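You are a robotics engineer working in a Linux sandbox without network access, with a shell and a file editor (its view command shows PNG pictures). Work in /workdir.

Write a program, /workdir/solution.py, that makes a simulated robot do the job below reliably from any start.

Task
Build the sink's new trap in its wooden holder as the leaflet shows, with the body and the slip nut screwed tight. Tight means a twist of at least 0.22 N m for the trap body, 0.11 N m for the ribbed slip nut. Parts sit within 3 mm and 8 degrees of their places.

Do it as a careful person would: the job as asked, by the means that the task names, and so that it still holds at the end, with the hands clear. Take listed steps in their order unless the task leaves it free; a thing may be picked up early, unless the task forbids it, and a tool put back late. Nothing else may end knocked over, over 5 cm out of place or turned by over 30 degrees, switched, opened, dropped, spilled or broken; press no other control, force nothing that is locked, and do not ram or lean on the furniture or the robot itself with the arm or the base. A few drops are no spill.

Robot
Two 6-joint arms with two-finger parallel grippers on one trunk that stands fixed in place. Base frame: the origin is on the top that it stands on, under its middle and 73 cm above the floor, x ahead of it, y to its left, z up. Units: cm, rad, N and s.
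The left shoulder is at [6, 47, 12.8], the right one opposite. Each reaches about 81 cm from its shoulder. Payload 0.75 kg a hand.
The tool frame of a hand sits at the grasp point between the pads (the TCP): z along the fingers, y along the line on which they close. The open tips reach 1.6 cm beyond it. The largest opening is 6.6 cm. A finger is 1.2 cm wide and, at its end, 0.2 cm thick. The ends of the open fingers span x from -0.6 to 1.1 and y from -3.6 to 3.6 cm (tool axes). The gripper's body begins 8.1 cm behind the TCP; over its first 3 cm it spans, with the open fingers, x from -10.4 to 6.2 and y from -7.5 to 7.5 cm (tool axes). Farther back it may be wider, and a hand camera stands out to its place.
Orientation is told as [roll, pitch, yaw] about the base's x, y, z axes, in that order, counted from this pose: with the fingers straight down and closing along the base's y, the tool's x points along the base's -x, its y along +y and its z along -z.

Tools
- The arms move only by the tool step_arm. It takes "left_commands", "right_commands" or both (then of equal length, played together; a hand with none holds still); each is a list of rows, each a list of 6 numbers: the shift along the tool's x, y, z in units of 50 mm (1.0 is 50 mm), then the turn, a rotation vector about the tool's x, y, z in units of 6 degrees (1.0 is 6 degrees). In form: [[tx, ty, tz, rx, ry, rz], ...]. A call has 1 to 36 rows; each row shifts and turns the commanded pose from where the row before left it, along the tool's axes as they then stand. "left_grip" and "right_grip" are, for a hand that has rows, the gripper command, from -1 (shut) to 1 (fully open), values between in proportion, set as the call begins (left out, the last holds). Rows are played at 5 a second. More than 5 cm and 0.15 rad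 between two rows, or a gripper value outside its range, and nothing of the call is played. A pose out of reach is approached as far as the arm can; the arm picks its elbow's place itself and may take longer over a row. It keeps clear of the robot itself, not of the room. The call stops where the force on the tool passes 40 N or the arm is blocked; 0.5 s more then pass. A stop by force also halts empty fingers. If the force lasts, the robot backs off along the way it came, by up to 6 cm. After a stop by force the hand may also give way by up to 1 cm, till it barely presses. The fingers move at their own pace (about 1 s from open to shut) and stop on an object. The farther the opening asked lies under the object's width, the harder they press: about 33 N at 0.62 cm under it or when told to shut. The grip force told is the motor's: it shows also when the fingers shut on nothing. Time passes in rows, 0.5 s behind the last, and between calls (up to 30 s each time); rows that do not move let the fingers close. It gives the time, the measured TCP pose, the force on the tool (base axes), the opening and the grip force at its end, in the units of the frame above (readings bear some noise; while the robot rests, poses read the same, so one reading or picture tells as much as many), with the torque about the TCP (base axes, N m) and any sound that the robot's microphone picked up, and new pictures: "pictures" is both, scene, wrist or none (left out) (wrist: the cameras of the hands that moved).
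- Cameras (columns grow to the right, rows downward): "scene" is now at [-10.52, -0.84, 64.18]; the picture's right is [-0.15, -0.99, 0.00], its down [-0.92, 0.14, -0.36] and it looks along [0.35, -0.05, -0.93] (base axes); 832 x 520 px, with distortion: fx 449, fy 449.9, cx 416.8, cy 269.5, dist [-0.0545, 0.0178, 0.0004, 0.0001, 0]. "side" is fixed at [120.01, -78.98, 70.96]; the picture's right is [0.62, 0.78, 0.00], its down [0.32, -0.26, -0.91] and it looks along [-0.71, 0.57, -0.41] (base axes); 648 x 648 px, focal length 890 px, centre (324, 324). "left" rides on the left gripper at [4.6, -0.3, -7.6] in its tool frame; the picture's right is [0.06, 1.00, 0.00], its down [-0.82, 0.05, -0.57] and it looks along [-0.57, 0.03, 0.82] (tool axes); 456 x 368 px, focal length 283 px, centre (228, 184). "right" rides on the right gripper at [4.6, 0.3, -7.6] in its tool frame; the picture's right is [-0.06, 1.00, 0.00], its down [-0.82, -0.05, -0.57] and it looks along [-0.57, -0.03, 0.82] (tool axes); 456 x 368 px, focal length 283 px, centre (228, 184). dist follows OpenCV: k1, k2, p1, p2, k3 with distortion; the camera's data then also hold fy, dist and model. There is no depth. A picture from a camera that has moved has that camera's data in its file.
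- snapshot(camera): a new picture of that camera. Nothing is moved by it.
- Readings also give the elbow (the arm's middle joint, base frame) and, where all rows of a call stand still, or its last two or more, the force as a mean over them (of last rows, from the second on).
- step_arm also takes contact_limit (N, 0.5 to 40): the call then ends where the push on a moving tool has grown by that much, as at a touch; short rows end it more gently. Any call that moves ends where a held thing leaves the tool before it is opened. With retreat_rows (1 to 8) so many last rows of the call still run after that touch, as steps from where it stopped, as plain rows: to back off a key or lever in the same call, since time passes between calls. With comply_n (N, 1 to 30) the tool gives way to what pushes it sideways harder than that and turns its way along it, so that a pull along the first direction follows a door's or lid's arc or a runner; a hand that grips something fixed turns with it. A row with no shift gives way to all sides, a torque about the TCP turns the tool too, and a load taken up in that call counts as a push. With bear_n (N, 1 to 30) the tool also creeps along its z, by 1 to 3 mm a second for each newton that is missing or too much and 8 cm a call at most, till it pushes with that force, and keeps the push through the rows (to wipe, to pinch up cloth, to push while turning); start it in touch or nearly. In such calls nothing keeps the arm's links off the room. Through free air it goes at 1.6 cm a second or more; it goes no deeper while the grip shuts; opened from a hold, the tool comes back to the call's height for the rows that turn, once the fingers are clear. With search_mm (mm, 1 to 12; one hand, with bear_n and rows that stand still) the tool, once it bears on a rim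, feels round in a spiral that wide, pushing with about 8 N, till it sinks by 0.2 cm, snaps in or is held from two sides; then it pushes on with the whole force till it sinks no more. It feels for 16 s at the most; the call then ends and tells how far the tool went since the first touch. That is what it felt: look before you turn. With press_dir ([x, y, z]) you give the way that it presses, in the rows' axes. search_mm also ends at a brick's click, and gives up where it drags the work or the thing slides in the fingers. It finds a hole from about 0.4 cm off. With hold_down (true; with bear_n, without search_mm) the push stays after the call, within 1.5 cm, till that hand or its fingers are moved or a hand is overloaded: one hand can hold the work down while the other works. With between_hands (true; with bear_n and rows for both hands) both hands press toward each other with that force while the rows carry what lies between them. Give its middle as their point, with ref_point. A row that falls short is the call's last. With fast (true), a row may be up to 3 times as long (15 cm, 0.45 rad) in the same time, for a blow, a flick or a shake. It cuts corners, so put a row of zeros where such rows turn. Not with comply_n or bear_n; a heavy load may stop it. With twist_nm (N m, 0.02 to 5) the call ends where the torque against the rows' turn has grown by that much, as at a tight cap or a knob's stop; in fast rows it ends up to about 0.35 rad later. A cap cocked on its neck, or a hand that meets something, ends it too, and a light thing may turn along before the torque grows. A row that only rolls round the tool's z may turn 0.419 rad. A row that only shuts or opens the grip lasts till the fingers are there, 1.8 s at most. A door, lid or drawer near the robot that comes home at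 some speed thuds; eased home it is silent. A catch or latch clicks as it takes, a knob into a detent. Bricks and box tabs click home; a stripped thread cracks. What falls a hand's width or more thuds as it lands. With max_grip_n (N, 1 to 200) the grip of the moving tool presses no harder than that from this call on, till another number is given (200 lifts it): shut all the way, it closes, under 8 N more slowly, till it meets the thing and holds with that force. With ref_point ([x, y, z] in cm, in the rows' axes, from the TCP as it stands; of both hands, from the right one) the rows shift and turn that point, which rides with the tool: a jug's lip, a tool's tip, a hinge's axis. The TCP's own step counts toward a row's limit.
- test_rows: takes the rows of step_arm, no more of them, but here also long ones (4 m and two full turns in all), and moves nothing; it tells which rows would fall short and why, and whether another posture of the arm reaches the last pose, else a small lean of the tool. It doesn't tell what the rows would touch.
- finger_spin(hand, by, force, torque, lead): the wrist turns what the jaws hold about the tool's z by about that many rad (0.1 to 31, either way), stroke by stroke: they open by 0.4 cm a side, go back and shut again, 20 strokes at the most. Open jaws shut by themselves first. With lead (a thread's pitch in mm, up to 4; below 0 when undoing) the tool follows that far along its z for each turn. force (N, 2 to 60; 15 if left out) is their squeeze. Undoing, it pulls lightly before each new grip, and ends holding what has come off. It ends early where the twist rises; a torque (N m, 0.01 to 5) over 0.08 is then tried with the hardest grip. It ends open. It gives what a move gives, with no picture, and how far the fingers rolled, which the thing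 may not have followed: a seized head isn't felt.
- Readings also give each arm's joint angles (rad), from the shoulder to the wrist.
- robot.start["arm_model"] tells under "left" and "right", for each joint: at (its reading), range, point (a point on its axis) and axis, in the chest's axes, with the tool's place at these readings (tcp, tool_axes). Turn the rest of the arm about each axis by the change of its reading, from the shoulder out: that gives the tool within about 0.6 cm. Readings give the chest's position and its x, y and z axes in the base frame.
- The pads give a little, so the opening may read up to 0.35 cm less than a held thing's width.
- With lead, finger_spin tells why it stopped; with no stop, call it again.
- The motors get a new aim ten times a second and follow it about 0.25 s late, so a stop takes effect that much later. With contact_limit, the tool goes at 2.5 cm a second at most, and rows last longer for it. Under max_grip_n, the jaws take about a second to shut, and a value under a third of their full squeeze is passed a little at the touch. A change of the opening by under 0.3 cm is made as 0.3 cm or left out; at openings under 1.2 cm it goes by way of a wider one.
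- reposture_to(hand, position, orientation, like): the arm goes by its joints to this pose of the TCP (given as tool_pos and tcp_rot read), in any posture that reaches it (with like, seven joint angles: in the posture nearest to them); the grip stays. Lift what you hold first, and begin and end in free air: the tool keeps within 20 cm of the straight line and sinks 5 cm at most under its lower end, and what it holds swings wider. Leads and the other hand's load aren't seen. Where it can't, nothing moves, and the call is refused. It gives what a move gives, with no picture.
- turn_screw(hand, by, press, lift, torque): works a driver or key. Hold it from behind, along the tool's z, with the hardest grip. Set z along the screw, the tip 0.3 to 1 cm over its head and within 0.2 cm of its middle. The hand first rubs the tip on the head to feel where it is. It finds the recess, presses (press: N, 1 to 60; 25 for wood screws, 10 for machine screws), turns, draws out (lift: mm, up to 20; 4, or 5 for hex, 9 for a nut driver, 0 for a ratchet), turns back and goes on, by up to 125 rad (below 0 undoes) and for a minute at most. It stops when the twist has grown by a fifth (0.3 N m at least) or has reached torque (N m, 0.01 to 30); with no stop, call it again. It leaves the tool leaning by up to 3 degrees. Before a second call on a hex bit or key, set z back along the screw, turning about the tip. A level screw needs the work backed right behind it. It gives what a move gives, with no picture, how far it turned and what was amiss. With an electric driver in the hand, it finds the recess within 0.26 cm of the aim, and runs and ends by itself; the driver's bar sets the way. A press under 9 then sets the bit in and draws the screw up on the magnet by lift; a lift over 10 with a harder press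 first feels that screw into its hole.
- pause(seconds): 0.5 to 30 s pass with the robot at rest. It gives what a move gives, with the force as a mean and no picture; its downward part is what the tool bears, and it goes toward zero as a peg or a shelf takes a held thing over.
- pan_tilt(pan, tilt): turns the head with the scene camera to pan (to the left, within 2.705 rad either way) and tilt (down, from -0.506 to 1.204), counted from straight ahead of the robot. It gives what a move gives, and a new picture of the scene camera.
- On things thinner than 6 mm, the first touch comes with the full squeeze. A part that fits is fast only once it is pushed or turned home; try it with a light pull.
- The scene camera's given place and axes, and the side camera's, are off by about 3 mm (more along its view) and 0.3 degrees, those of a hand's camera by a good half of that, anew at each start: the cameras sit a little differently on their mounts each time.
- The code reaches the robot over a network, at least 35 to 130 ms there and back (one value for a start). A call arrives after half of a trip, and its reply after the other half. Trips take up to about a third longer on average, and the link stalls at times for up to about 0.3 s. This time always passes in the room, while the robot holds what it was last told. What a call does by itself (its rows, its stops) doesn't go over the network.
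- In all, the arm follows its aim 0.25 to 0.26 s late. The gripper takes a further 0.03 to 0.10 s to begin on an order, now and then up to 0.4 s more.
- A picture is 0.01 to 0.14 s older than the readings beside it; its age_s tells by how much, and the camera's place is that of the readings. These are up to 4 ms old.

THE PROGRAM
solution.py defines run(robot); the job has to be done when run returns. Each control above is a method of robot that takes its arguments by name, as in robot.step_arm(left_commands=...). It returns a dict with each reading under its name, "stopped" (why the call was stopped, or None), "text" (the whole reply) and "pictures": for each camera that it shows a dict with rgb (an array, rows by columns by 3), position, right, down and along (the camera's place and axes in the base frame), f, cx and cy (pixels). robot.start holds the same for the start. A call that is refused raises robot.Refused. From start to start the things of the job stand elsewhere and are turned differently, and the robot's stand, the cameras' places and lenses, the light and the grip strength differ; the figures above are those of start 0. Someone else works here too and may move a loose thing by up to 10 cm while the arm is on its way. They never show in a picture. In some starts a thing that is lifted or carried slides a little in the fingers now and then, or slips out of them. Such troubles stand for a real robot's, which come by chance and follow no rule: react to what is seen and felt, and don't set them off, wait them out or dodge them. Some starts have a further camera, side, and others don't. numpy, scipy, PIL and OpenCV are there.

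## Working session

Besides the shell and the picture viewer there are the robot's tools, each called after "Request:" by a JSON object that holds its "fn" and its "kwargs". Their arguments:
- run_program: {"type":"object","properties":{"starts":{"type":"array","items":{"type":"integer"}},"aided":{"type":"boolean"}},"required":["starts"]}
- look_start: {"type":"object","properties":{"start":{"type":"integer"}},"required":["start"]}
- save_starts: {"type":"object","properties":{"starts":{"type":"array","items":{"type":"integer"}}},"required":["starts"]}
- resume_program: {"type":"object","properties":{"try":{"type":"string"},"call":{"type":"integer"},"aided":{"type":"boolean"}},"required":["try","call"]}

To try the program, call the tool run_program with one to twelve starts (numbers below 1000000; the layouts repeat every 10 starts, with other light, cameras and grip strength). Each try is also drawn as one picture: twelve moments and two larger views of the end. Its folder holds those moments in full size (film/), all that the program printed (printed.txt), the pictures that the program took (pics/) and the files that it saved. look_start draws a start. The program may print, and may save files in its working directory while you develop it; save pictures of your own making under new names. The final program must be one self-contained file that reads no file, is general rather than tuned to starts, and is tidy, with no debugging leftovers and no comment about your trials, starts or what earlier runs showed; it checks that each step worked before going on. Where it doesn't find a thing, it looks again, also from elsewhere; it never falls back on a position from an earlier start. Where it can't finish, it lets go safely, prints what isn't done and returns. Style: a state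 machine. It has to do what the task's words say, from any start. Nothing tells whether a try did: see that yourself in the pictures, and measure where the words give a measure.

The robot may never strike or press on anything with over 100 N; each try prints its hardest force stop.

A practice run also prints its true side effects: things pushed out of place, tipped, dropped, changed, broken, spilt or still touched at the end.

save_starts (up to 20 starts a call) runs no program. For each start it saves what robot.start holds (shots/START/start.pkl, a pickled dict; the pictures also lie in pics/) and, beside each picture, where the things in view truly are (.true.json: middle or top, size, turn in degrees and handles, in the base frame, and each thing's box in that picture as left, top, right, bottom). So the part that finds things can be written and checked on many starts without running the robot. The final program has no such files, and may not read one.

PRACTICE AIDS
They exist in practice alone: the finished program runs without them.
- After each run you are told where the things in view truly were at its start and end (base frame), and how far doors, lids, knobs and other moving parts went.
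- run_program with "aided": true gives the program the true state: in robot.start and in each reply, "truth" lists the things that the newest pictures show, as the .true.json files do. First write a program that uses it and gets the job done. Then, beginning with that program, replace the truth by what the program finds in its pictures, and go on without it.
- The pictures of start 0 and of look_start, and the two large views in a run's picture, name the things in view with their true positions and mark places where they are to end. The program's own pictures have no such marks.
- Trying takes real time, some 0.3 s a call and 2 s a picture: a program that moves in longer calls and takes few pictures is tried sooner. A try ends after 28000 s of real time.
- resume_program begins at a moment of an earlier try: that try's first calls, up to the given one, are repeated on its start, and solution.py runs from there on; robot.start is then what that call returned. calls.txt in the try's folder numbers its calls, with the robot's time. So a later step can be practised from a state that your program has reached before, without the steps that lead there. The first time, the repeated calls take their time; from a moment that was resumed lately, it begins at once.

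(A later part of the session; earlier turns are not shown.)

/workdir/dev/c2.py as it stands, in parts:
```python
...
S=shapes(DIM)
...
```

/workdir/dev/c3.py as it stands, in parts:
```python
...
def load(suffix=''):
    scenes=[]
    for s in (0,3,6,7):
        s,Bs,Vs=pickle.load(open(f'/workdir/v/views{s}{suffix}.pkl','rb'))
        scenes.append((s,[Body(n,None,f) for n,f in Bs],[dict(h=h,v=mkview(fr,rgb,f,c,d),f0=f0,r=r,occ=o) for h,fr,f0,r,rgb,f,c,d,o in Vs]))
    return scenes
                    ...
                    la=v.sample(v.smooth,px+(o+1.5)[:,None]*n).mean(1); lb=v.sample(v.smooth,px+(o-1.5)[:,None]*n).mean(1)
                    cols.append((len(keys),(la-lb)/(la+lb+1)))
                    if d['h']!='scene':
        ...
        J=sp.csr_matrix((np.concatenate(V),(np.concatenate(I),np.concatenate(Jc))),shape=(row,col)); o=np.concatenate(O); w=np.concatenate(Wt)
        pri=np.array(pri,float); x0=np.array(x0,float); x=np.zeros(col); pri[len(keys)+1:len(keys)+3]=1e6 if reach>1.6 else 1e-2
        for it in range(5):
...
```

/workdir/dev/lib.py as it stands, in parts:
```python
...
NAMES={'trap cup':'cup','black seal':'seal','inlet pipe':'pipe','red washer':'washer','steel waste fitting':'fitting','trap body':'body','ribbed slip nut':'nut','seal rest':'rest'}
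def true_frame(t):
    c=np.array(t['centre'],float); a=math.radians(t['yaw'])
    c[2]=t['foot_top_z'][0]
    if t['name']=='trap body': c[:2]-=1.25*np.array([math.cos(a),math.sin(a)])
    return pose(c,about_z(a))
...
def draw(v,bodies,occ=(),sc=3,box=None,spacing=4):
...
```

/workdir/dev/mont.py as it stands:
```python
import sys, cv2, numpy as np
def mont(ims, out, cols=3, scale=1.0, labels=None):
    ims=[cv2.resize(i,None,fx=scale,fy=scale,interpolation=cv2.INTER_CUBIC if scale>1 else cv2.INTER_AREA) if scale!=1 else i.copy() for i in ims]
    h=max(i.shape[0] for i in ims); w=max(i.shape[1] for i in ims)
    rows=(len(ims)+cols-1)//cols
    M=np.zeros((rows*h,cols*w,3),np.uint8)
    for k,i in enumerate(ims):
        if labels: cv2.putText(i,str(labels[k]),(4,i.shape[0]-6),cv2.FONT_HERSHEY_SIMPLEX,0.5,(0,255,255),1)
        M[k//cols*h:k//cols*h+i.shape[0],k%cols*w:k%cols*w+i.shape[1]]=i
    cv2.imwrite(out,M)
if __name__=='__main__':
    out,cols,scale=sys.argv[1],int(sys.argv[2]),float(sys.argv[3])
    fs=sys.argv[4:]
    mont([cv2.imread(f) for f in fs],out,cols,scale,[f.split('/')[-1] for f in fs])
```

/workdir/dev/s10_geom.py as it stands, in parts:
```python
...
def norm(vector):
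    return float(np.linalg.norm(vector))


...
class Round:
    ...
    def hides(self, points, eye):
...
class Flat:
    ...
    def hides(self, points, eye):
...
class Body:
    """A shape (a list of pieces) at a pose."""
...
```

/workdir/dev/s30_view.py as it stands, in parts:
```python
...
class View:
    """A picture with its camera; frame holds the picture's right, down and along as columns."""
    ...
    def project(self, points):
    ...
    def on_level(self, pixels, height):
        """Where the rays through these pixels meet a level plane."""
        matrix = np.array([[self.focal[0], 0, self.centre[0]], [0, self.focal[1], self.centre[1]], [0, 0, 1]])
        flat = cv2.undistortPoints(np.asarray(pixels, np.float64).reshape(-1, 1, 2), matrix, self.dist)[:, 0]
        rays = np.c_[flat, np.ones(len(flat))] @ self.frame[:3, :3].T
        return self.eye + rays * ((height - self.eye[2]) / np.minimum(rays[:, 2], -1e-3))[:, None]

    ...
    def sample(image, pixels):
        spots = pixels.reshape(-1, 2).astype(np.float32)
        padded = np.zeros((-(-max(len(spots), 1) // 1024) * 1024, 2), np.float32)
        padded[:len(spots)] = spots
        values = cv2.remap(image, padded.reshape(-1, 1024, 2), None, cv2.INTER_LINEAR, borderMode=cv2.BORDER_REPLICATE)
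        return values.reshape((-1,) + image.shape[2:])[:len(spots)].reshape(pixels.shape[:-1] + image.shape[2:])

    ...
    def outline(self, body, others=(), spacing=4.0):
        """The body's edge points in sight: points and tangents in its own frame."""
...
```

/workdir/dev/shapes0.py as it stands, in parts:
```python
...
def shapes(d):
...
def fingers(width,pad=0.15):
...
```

```bash
cd /workdir && cut -c1-700 runs/008_start7/fine.txt | tr -s ' '
```

```text
arrive cmd [0. 0. 0.] got [ 1.9 -3.6 -0.9] cam [-12. 5. 0.] [-1.3, -7.4, -2.3] 5.2
pause cmd [0. 0. 0.] got [ 1.9 -3.1 -0.7] cam [-12. 5. 0.] [-0.6, -6.1, -1.8] 7.8
pause cmd [0. 0. 0.] got [ 1.9 -2.7 -0.6] cam [-14. 3. 0.] [-1.2, -5.2, -1.5] 10.4
still cmd [0. 0. 0.] got [ 1.9 -2.6 -0.6] cam [-14. 3. 0.] [-1.5, -5.4, -1.9] 11.2
x1 cmd [1. 0. 0.] got [ 1.9 -2.5 -1. ] cam [-14. 5. 0.] [-1.2, -6.2, -1.9] 12.0
x1 cmd [2. 0. 0.] got [ 2. -2.4 -1.1] cam [-14. 5. 0.] [-1.0, -6.2, -1.7] 12.8
x1 cmd [3. 0. 0.] got [ 2. -2.5 -1. ] cam [-14. 5. 0.] [-1.2, -6.7, -1.2] 13.6
x1 cmd [4. 0. 0.] got [ 2.1 -2.5 -0.8] cam [-14. 5. 0.] [-2.2, -6.9, -1.8] 14.4
x-1 cmd [3. 0. 0.] got [ 2.1 -2.5 -0.7] cam [-14. 5. 0.] [-1.4, -7.6, -2.7] 15.2
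x-1 cmd [2. 0. 0.] got [ 2.2 -2.4 -0.6] cam [-14. 5. 0.] [-0.9, -5.0, -0.6] 16.1
x-1 cmd [1. 0. 0.] got [ 2.2 -2.3 -0.6] cam [-14. 5. 0.] [-0.4, -5.7, -2.0] 16.9
x-1 cmd [0. 0. 0.] got [ 2.2 -2.1 -0.6] cam [-14. 3. -2.] [0.4, -2.2, 0.0] 17.6
x-1 cmd [-1. 0. 0.] got [ 0.8 -1.6 -0.5] cam [-14. 3. -2.] [-0.4, -3.1, -0.5] 18.5
x-1 cmd [-2. 0. 0.] got [-0.2 -1.1 -0.6] cam [-14. 3. -2.] [0.5, -0.2, 1.3] 19.3
x-1 cmd [-3. 0. 0.] got [-0.2 -1.1 -0.6] cam [-14. 3. -2.] [0.3, -0.6, 0.4] 20.1
x-1 cmd [-4. 0. 0.] got [-1.1 -0.9 -0.7] cam [-14. 3. 0.] [0.3, -1.7, 0.0] 20.9
x1 cmd [-3. 0. 0.] got [-1.2 -0.9 -0.7] cam [-14. 3. 0.] [-0.2, -1.1, 0.3] 21.7
x1 cmd [-2. 0. 0.] got [-1.2 -0.9 -0.8] cam [-14. 3. 0.] [0.8, -0.3, 0.9] 22.5
x1 cmd [-1. 0. 0.] got [-1.2 -0.9 -0.8] cam [-14. 3. 0.] [0.2, 0.1, 0.5] 23.3
x1 cmd [0. 0. 0.] got [-1.1 -0.9 -0.9] cam [-14. 3. 0.] [0.4, -0.8, 0.1] 24.1
y1 cmd [0. 1. 0.] got [-1.1 -1.2 -1. ] cam [-14. 5. 0.] [-1.4, -6.6, -1.3] 24.9
y1 cmd [0. 2. 0.] got [-1.1 -0.2 -1. ] cam [-14. 5. -2.] [-1.5, -6.9, -0.6] 25.7
y1 cmd [0. 3. 0.] got [-0.8 0.8 -0.9] cam [-14. 5. -2.] [-1.7, -7.1, -2.7] 26.5
y1 cmd [0. 4. 0.] got [-0.7 1. -0.9] cam [-14. 5. -2.] [-1.6, -6.8, -1.7] 27.3
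y-1 cmd [0. 3. 0.] got [-0.7 1.1 -0.8] cam [-14. 5. -2.] [-0.8, -6.9, -2.7] 28.1
y-1 cmd [0. 2. 0.] got [-0.7 1.2 -0.7] cam [-14. 3. -2.] [-1.8, -4.6, -2.0] 28.9
y-1 cmd [0. 1. 0.] got [-0.6 1.2 -0.7] cam [-14. 3. -2.] [0.5, -0.7, 0.2] 29.7
y-1 cmd [0. 0. 0.] got [-0.6 1.2 -1.7] cam [-14. 3. -2.] [2.0, 4.9, 1.9] 30.5
y-1 cmd [ 0. -1. 0.] got [-0.7 0.2 -3.6] cam [-14. 8. -1.] [1.2, 5.4, 1.3] 31.3
y-1 cmd [ 0. -2. 0.] got [-1. -0.9 -6.1] cam [-14. 12. -2.] [1.8, 6.9, 1.2] 32.1
y-1 cmd [ 0. -3. 0.] got [-1. -1. -6.1] cam [-14. 12. -2.] [0.8, 6.8, 1.5] 32.9
y-1 cmd [ 0. -4. 0.] got [-0.6 -2.7 -7.5] cam [-14. 16. -1.] [1.8, 8.0, 0.3] 33.7
y1 cmd [ 0. -3. 0.] got [-0.6 -2.9 -7.5] cam [-14. 16. -1.] [1.6, 5.3, 0.1] 34.5
y1 cmd [ 0. -2. 0.] got [-0.6 -2.9 -7.4] cam [-14. 16. -1.] [0.4, 1.5, -1.5] 35.3
y1 cmd [ 0. -1. 0.] got [-0.7 -3.4 -7.2] cam [-14. 17. -1.] [-1.3, -1.5, -1.9] 36.1
y1 cmd [0. 0. 0.] got [-0.5 -2.4 -5. ] cam [-14. 14. -3.] [-0.9, -3.8, -3.6] 37.0
z1 cmd [0. 0. 1.] got [-0.4 -2.3 -4.3] cam [-14. 14. -3.] [-1.9, -3.6, -2.7] 37.8
z1 cmd [0. 0. 2.] got [-0.4 -2.4 -4.1] cam [-14. 16. -3.] [0.6, -2.0, -2.3] 38.6
z1 cmd [0. 0. 3.] got [-0.5 -2.2 -2.2] cam [-14. 14. -3.] [-0.9, -4.9, -2.7] 39.4
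z1 cmd [0. 0. 4.] got [-0.5 -2.3 -1.9] cam [-14. 16. -3.] [-1.1, -2.7, -2.1] 40.2
z-1 cmd [0. 0. 3.] got [-0.4 -2.3 -1.8] cam [-14. 14. -3.] [0.5, 0.1, -1.2] 41.0
z-1 cmd [0. 0. 2.] got [-0.3 -1.7 -1.7] cam [-14. 12. -3.] [-0.7, -0.5, -0.4] 41.8
z-1 cmd [0. 0. 1.] got [ 0. -1.3 -1.8] cam [-14. 11. -3.] [-0.7, -1.7, -0.3] 42.6
z-1 cmd [0. 0. 0.] got [ 0. -0.6 -1.6] cam [-14. 5. -3.] [-0.4, -0.3, -0.2] 43.4
z-1 cmd [ 0. 0. -1.] got [ 0.1 -0.3 -1.6] cam [-14. 5. -3.] [-0.3, 1.2, 1.6] 44.2
z-1 cmd [ 0. 0. -2.] got [ 0.3 0.3 -2.1] cam [-14. 2. -3.] [0.7, 3.7, 1.3] 45.0
z-1 cmd [ 0. 0. -3.] got [ 0.2 0.5 -3.2] cam [-14. 0. -3.] [0.4, 3.7, 2.2] 45.8
z-1 cmd [ 0. 0. -4.] got [ 0.6 0.6 -3.7] cam [-14. 0. -2.] [0.2, 2.5, 2.0] 46.6
z1 cmd [ 0. 0. -3.] got [ 0.6 0.5 -3.8] cam [-14. 0. -2.] [0.2, 0.0, 0.2] 47.4
z1 cmd [ 0. 0. -2.] got [ 0.5 -0.2 -3.7] cam [-14. 2. -3.] [0.7, 0.0, -1.3] 48.2
z1 cmd [ 0. 0. -1.] got [ 0. -1.2 -3.7] cam [-14. 9. -3.] [-1.1, -3.3, -1.4] 49.0
z1 cmd [0. 0. 0.] got [-0.1 -1.4 -3.6] cam [-14. 10. -3.] [0.0, -0.8, -1.9] 49.8
dither cmd [0. 0. 0.] got [ 0.5 -1.7 -3.5] cam [-14. 10. -1.] [-0.5, -1.8, -0.4] 51.8
dither cmd [1. 0. 0.] got [ 1.6 -0.9 -2.1] cam [-14. 5. -2.] [-1.5, -3.3, -0.4] 53.8
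dither cmd [1. 1. 0.] got [ 2.2 -0.4 -1. ] cam [-14. 5. -2.] [0.0, -3.2, -0.6] 55.8
dither cmd [0. 1. 0.] got [ 1.4 -0.4 -2.4] cam [-14. 7. -1.] [0.0, -2.4, -0.8] 57.9
dither cmd [0. 0. 0.] got [ 1.2 -1.4 -4.5] cam [-14. 10. -1.] [1.2, 0.2, -1.2] 59.9
dither cmd [0. 0. 1.] got [ 0.7 -0.7 -2.7] cam [-14. 9. -1.] [1.3, 2.1, 0.8] 61.9
right hand would fall short: row 1 (row 1: the arm is stretched; short by 17.2 cm and 0.0 rad; no clear posture reaches the last pose from here)
{'stopped': None, 'text': "right hand would fall short: row 1 (row 1: the arm would meet the robot's body; short by 2.7 cm and 0.0 rad; no clear posture reaches the last pose from here; it does with the tool turned by [0.14, 0.506, 0.017] rad about the base axes)", 'right hand would fall short': "row 1 (row 1: the arm would meet the robot's body; short by 2.7 cm and 0.0 rad; no clear posture reaches the last pose from here; it does with the tool turned by [0.14, 0.506, 0.017] rad about the base axes)", 'pictures': {}}
```

```bash
cd /workdir/dev && python3 - <<'EOF'
s=open('c3.py').read()
s=s.replace("cols.append((len(keys),(la-lb)/(la+lb+1)))","pass").replace("1e6 if reach>1.6 else 1e-2","1e6")
open('c3.py','w').write(s)
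EOF
python3 c3.py 1.5 1.5 | grep cup_ri; cat > c9.py <<'EOF'
from lib import *
np.set_printoptions(suppress=True,linewidth=200,precision=2)
DIM.update(json.load(open('dim.json'))); S=shapes(DIM)
st={}
for s in range(50):
    r=pickle.load(open(f'/workdir/shots/{s}/start.pkl','rb')); v=View(r['pictures']['scene'])
    T=json.load(open(f'/workdir/shots/{s}/pics/000_scene.true.json'))['things']
    lg=np.log(v.smooth+6); F=np.dstack([lg[...,0]-lg[...,2],lg[...,0]-lg[...,1],lg.mean(2)])
    g=np.array([(x,y,0) for x in range(0,25) for y in range(-34,35)],float); f=v.sample(F,v.project(g)); tb=np.median(f,0)
    st.setdefault('abs table',[]).append(np.r_[tb,tb,tb]); f=f[np.abs(f[:,0]-tb[0])<0.35]
    st.setdefault('table',[]).append(np.percentile(f-tb,[5,50,95],axis=0).ravel())
    for t in T:
        if t['name'] in NAMES:
            b=Body('',S[NAMES[t['name']]],true_frame(t)); x0,y0,x1,y1=t['box']; px=np.array([(x,y) for x in range(x0-3,x1+3) for y in range(y0-3,y1+3)],float)
            m=b.hides(v.on_level(px,0),v.eye); st.setdefault(t['name'],[]).append(np.percentile(v.sample(F,px[m])-tb,[20,50,80],axis=0).ravel())
        elif 'leaflet' in t['name']:
            c=t['centre']; P=np.array([(c[0]-9.65+0.5*z,c[1]+y,z) for y in range(-15,15) for z in range(1,9)]); st.setdefault('leaf',[]).append(np.percentile(v.sample(F,v.project(P))-tb,[20,50,80],axis=0).ravel())
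for k,x in st.items():
    x=np.array(x); print('%-20s'%k,'p20',np.median(x[:,:3],0),'p80',np.median(x[:,6:],0),'median: min',x[:,3:6].min(0),'max',x[:,3:6].max(0))
EOF
python3 c9.py
```

```text
{'cup_ri': 2.093, 'cup_ro': 2.461, 'cup_h': 6.0, 'cup_R': 2.906, 'cup_zs': 4.604, 'cup_zc': 2.378, 'cup_af': 4.165, 'cup_zh': 1.55, 'cup_zf': 2.2, 'cup_ch': 0.446, 'body_ri': 1.654, 'body_ro': 2.06, 'body_h': 6.8, 'body_R': 2.9, 'body_zs': 4.315, 'body_rs': 2.587, 'body_zt': 4.631, 'body_sr': 1.302, 'body_sz': 2.723, 'body_sl': 5.407, 'body_zb': 0.0, 'pipe_ri': 1.332, 'pipe_ro': 1.606, 'pipe_h': 7.5, 'pipe_rb': 1.537, 'pipe_rt': 1.605, 'wash_ri': 1.682, 'wash_ro': 2.033, 'wash_h': 0.8, 'wash_rb': 2.016, 'nut_ri': 1.645, 'nut_ro': 2.419, 'nut_h': 2.4, 'nut_R': 2.589, 'nut_rb': 2.597, 'fit_R': 2.735, 'fit_z': 3.892, 'fit_r2': 2.22, 'fit_r3': 1.97, 'fit_h': 3.839, 'fit_z3': 3.707, 'fit_rs': 1.273, 'fit_zs': 1.554, 'fit_rm': 1.865, 'fit_zm': 2.9, 'seal_R': 2.697, 'seal_r': 0.234, 'h_l': 14.918, 'h_w': 11.435, 'h_t': 0.557, 'h_af': 8.407, 'h_z': 2.017, 'h_pf': 4.48, 'h_sx': 6.292, 'h_sy': 4.551, 'h_sr': 0.452, 'h_sz': 0.605, 'h_pz': 0.432, 'h_pi': 4.141, 'h_zi': 1.779, 'rest_l': 8.466, 'rest_w': 2.746, 'rest_h': 1.2}
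abs table            p20 [-0.23 -0.14  4.64] p80 [-0.23 -0.14  4.64] median: min [-0.35 -0.21  4.47] max [-0.07 -0.03  4.91]
table                p20 [-0.03 -0.03 -0.43] p80 [0.24 0.14 0.2 ] median: min [-0.01 -0.01 -0.01] max [-0.   -0.    0.01]
trap cup             p20 [ 0.33  0.17 -0.2 ] p80 [0.41 0.2  0.45] median: min [ 0.3   0.15 -0.14] max [0.4  0.2  0.28]
black seal           p20 [ 0.09  0.05 -0.76] p80 [ 0.86  0.39 -0.25] median: min [ 0.12  0.08 -0.83] max [ 0.51  0.27 -0.06]
inlet pipe           p20 [ 0.23  0.12 -0.59] p80 [0.33 0.17 0.14] median: min [ 0.23  0.12 -0.36] max [0.36 0.18 0.07]
red washer           p20 [ 0.37  0.34 -0.47] p80 [ 1.04  0.88 -0.19] median: min [ 0.08  0.08 -0.57] max [ 1.09  0.91 -0.02]
steel waste fitting  p20 [ 0.33  0.16 -0.15] p80 [0.4  0.2  0.08] median: min [ 0.26  0.14 -0.07] max [0.41 0.2  0.66]
trap body            p20 [ 0.3   0.15 -0.24] p80 [0.4  0.2  0.53] median: min [ 0.3   0.15 -0.06] max [0.39 0.19 0.43]
ribbed slip nut      p20 [ 0.28  0.14 -0.21] p80 [0.37 0.19 0.58] median: min [ 0.28  0.14 -0.12] max [0.38 0.19 0.53]
leaf                 p20 [0.39 0.2  0.19] p80 [0.43 0.21 0.59] median: min [0.38 0.19 0.41] max [0.41 0.2  0.56]
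seal rest            p20 [ 0.71  0.34 -0.41] p80 [0.99 0.43 0.19] median: min [ 0.69  0.33 -0.1 ] max [0.94 0.43 0.23]
```

```bash
cd /workdir/dev && python3 - <<'EOF'
from lib import *
for s in (0,2,8,13):
    r=pickle.load(open(f'/workdir/shots/{s}/start.pkl','rb')); v=View(r['pictures']['scene'])
    g=np.array([(x,y,0) for x in range(0,25) for y in range(-34,35)],float)
    print(np.median(v.sample(v.smooth,v.project(g)),0), v.rgb[330,560], cv2.imread(f'/workdir/shots/{s}/pics/000_scene.png')[330,560])
EOF
```

```text
[68.18974 85.7993  97.25536] [62. 80. 93.] [93 80 62]
[ 81.2417   96.07589 109.26909] [64. 75. 88.] [88 75 64]
[ 98.896614 109.79807  115.04645 ] [ 82.  96. 104.] [104  96  82]
[71.671524 84.33724  91.343185] [70. 83. 91.] [91 83 70]
```

```bash
cd /workdir/dev && cat > c4b.py <<'EOF'
from c3 import *
DIM.update(json.load(open('dim.json'))); DIM.update(cup_af=4.0,cup_ch=0.0); S=shapes(DIM)
scenes=load('b'); ims=[]
for name,el0,el1,N in (('cup',0.5,0.85,4),('fitting',0.6,0.9,1),('fitting',1.2,1.6,1),('nut',0.9,1.3,1),('body',0.7,1.0,1)):
    c=[]
    for s,Bs,Vs in scenes:
        for b in Bs: b.pieces=S[b.name]
        for d in Vs[1:]:
            b=[b for b in Bs if b.name==name][0]; occ=[Body('f',fingers(6.6,.3),f) for f in d['occ']]
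            e=d['v'].eye-b.frame[:3,3]; el=math.asin(e[2]/norm(e))
            if not el0<el<el1: continue
            P,T=d['v'].outline(b,Bs+occ); c.append((len(P),s,Bs,d,b,occ))
    c.sort(key=lambda x:-x[0])
    for n,s,Bs,d,b,occ in c[:N]:
        v=d['v']; half=45; u=v.project(b.frame[:3,3]+UP*2.5).astype(int).clip(half,v.size-half)
        ims.append(draw(v,Bs,occ,4,(u[0]-half,u[1]-half,u[0]+half,u[1]+half)))
mont(ims,'/workdir/v/a.png',4)
EOF
python3 c4b.py
```

```text
(no output)
```

View /workdir/v/a.png

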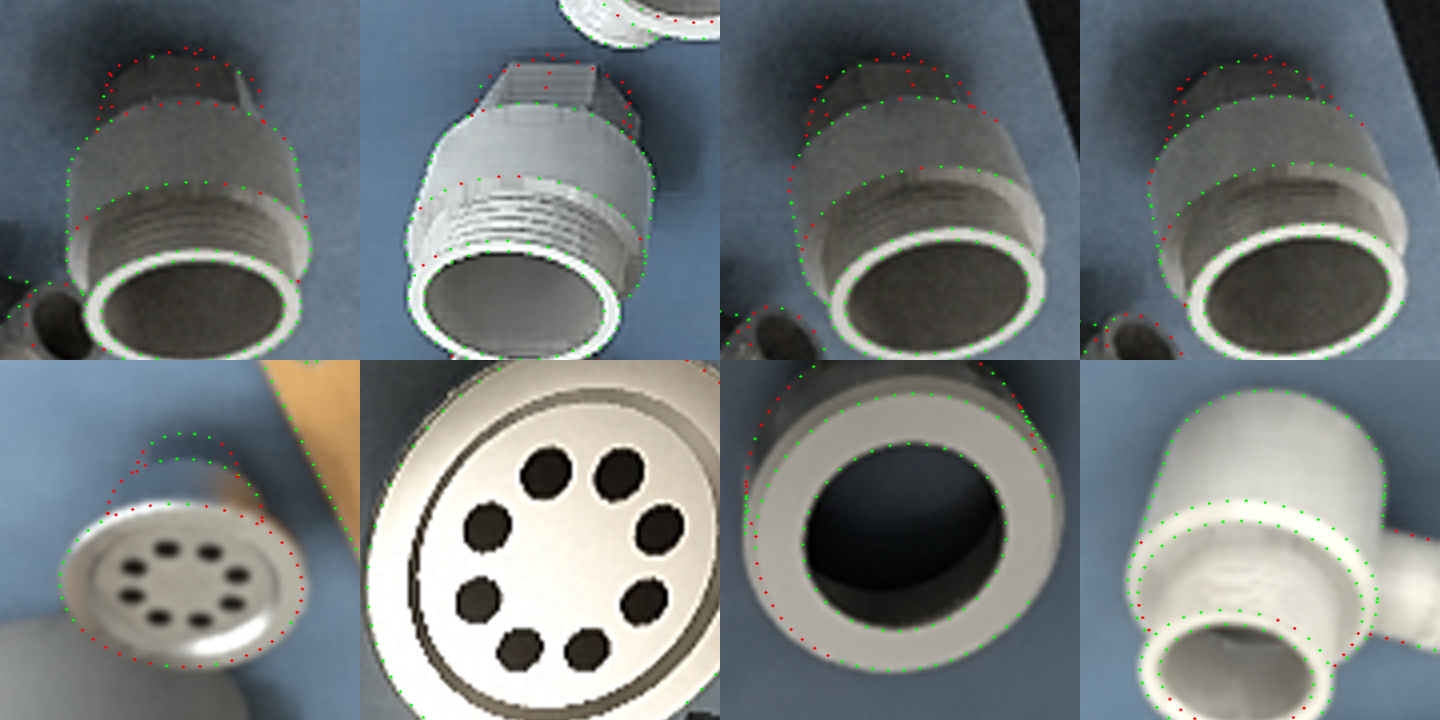

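```bash
cd /workdir; ls; ls dev runs v | head -120; cat dev/dim.json; wc -l dev/*.py
```

```text
dev
pics
runs
shots
solution.py
start0
v
dev:
base0.py
c1.py
c2.py
c3.py
c4.py
c4b.py
c5.py
c6.py
c7.py
c8.py
c9.py
dim.json
lib.py
mont.py
s10_geom.py
s30_view.py
shapes0.py
t1.py
t2.py
t3.py
t4.py

runs:
002_start2
003_start0
004_start0
005_start0
005_start3
005_start6
005_start7
008_start7

v:
a.png
b.png
c.png
views0.pkl
views0b.pkl
views3.pkl
views3b.pkl
views6.pkl
views6b.pkl
views7.pkl
views7b.pkl
{"cup_ri": 2.092921145302501, "cup_ro": 2.4613746054757164, "cup_h": 6.0, "cup_R": 2.9063672256194275, "cup_zs": 4.604065081261165, "cup_zc": 2.3780152820013716, "cup_af": 4.165281106088364, "cup_zh": 1.5499999998007552, "cup_zf": 2.2, "cup_ch": 0.4458577084960512, "body_ri": 1.6539826925652292, "body_ro": 2.0596639956621035, "body_h": 6.8, "body_R": 2.8998285226073985, "body_zs": 4.314856152962036, "body_rs": 2.5874596695364724, "body_zt": 4.630639039429903, "body_sr": 1.3020982636060892, "body_sz": 2.7225565782163486, "body_sl": 5.406718310953212, "body_zb": 0.0, "pipe_ri": 1.3316865443538062, "pipe_ro": 1.6055405148215582, "pipe_h": 7.5, "pipe_rb": 1.5371825936384056, "pipe_rt": 1.605077414942004, "wash_ri": 1.6817276219158772, "wash_ro": 2.032987211657131, "wash_h": 0.8, "wash_rb": 2.0163828210966006, "nut_ri": 1.6447427600029456, "nut_ro": 2.4190532979209998, "nut_h": 2.4, "nut_R": 2.5894076257412704, "nut_rb": 2.596812404854754, "fit_R": 2.7351876528257506, "fit_z": 3.8915513372265833, "fit_r2": 2.220472360668511, "fit_r3": 1.9701752626356015, "fit_h": 3.838982707242121, "fit_z3": 3.7073895811546373, "fit_rs": 1.2731988435492647, "fit_zs": 1.554254897087108, "fit_rm": 1.8649374015108147, "fit_zm": 2.8999999999994763, "seal_R": 2.697275843587466, "seal_r": 0.2341921624923848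, "h_l": 14.918345350797596, "h_w": 11.434729008204908, "h_t": 0.5571519720820317, "h_af": 8.407496550588993, "h_z": 2.017072366677873, "h_pf": 4.4802628973982666, "h_sx": 6.291867477557569, "h_sy": 4.5513037353723815, "h_sr": 0.45170321633150007, "h_sz": 0.6047264243943467, "h_pz": 0.4323204830957916, "h_pi": 4.141284715125953, "h_zi": 1.778880823225447, "rest_l": 8.465746734482778, "rest_w": 2.746099855634583, "rest_h": 1.2}   42 dev/base0.py
   15 dev/c1.py
   80 dev/c2.py
   78 dev/c3.py
   15 dev/c4.py
   17 dev/c4b.py
   37 dev/c5.py
   16 dev/c6.py
   49 dev/c7.py
   18 dev/c8.py
   19 dev/c9.py
   21 dev/lib.py
   14 dev/mont.py
  209 dev/s10_geom.py
  114 dev/s30_view.py
   42 dev/shapes0.py
   27 dev/t1.py
   44 dev/t2.py
   24 dev/t3.py
   22 dev/t4.py
  903 total
```

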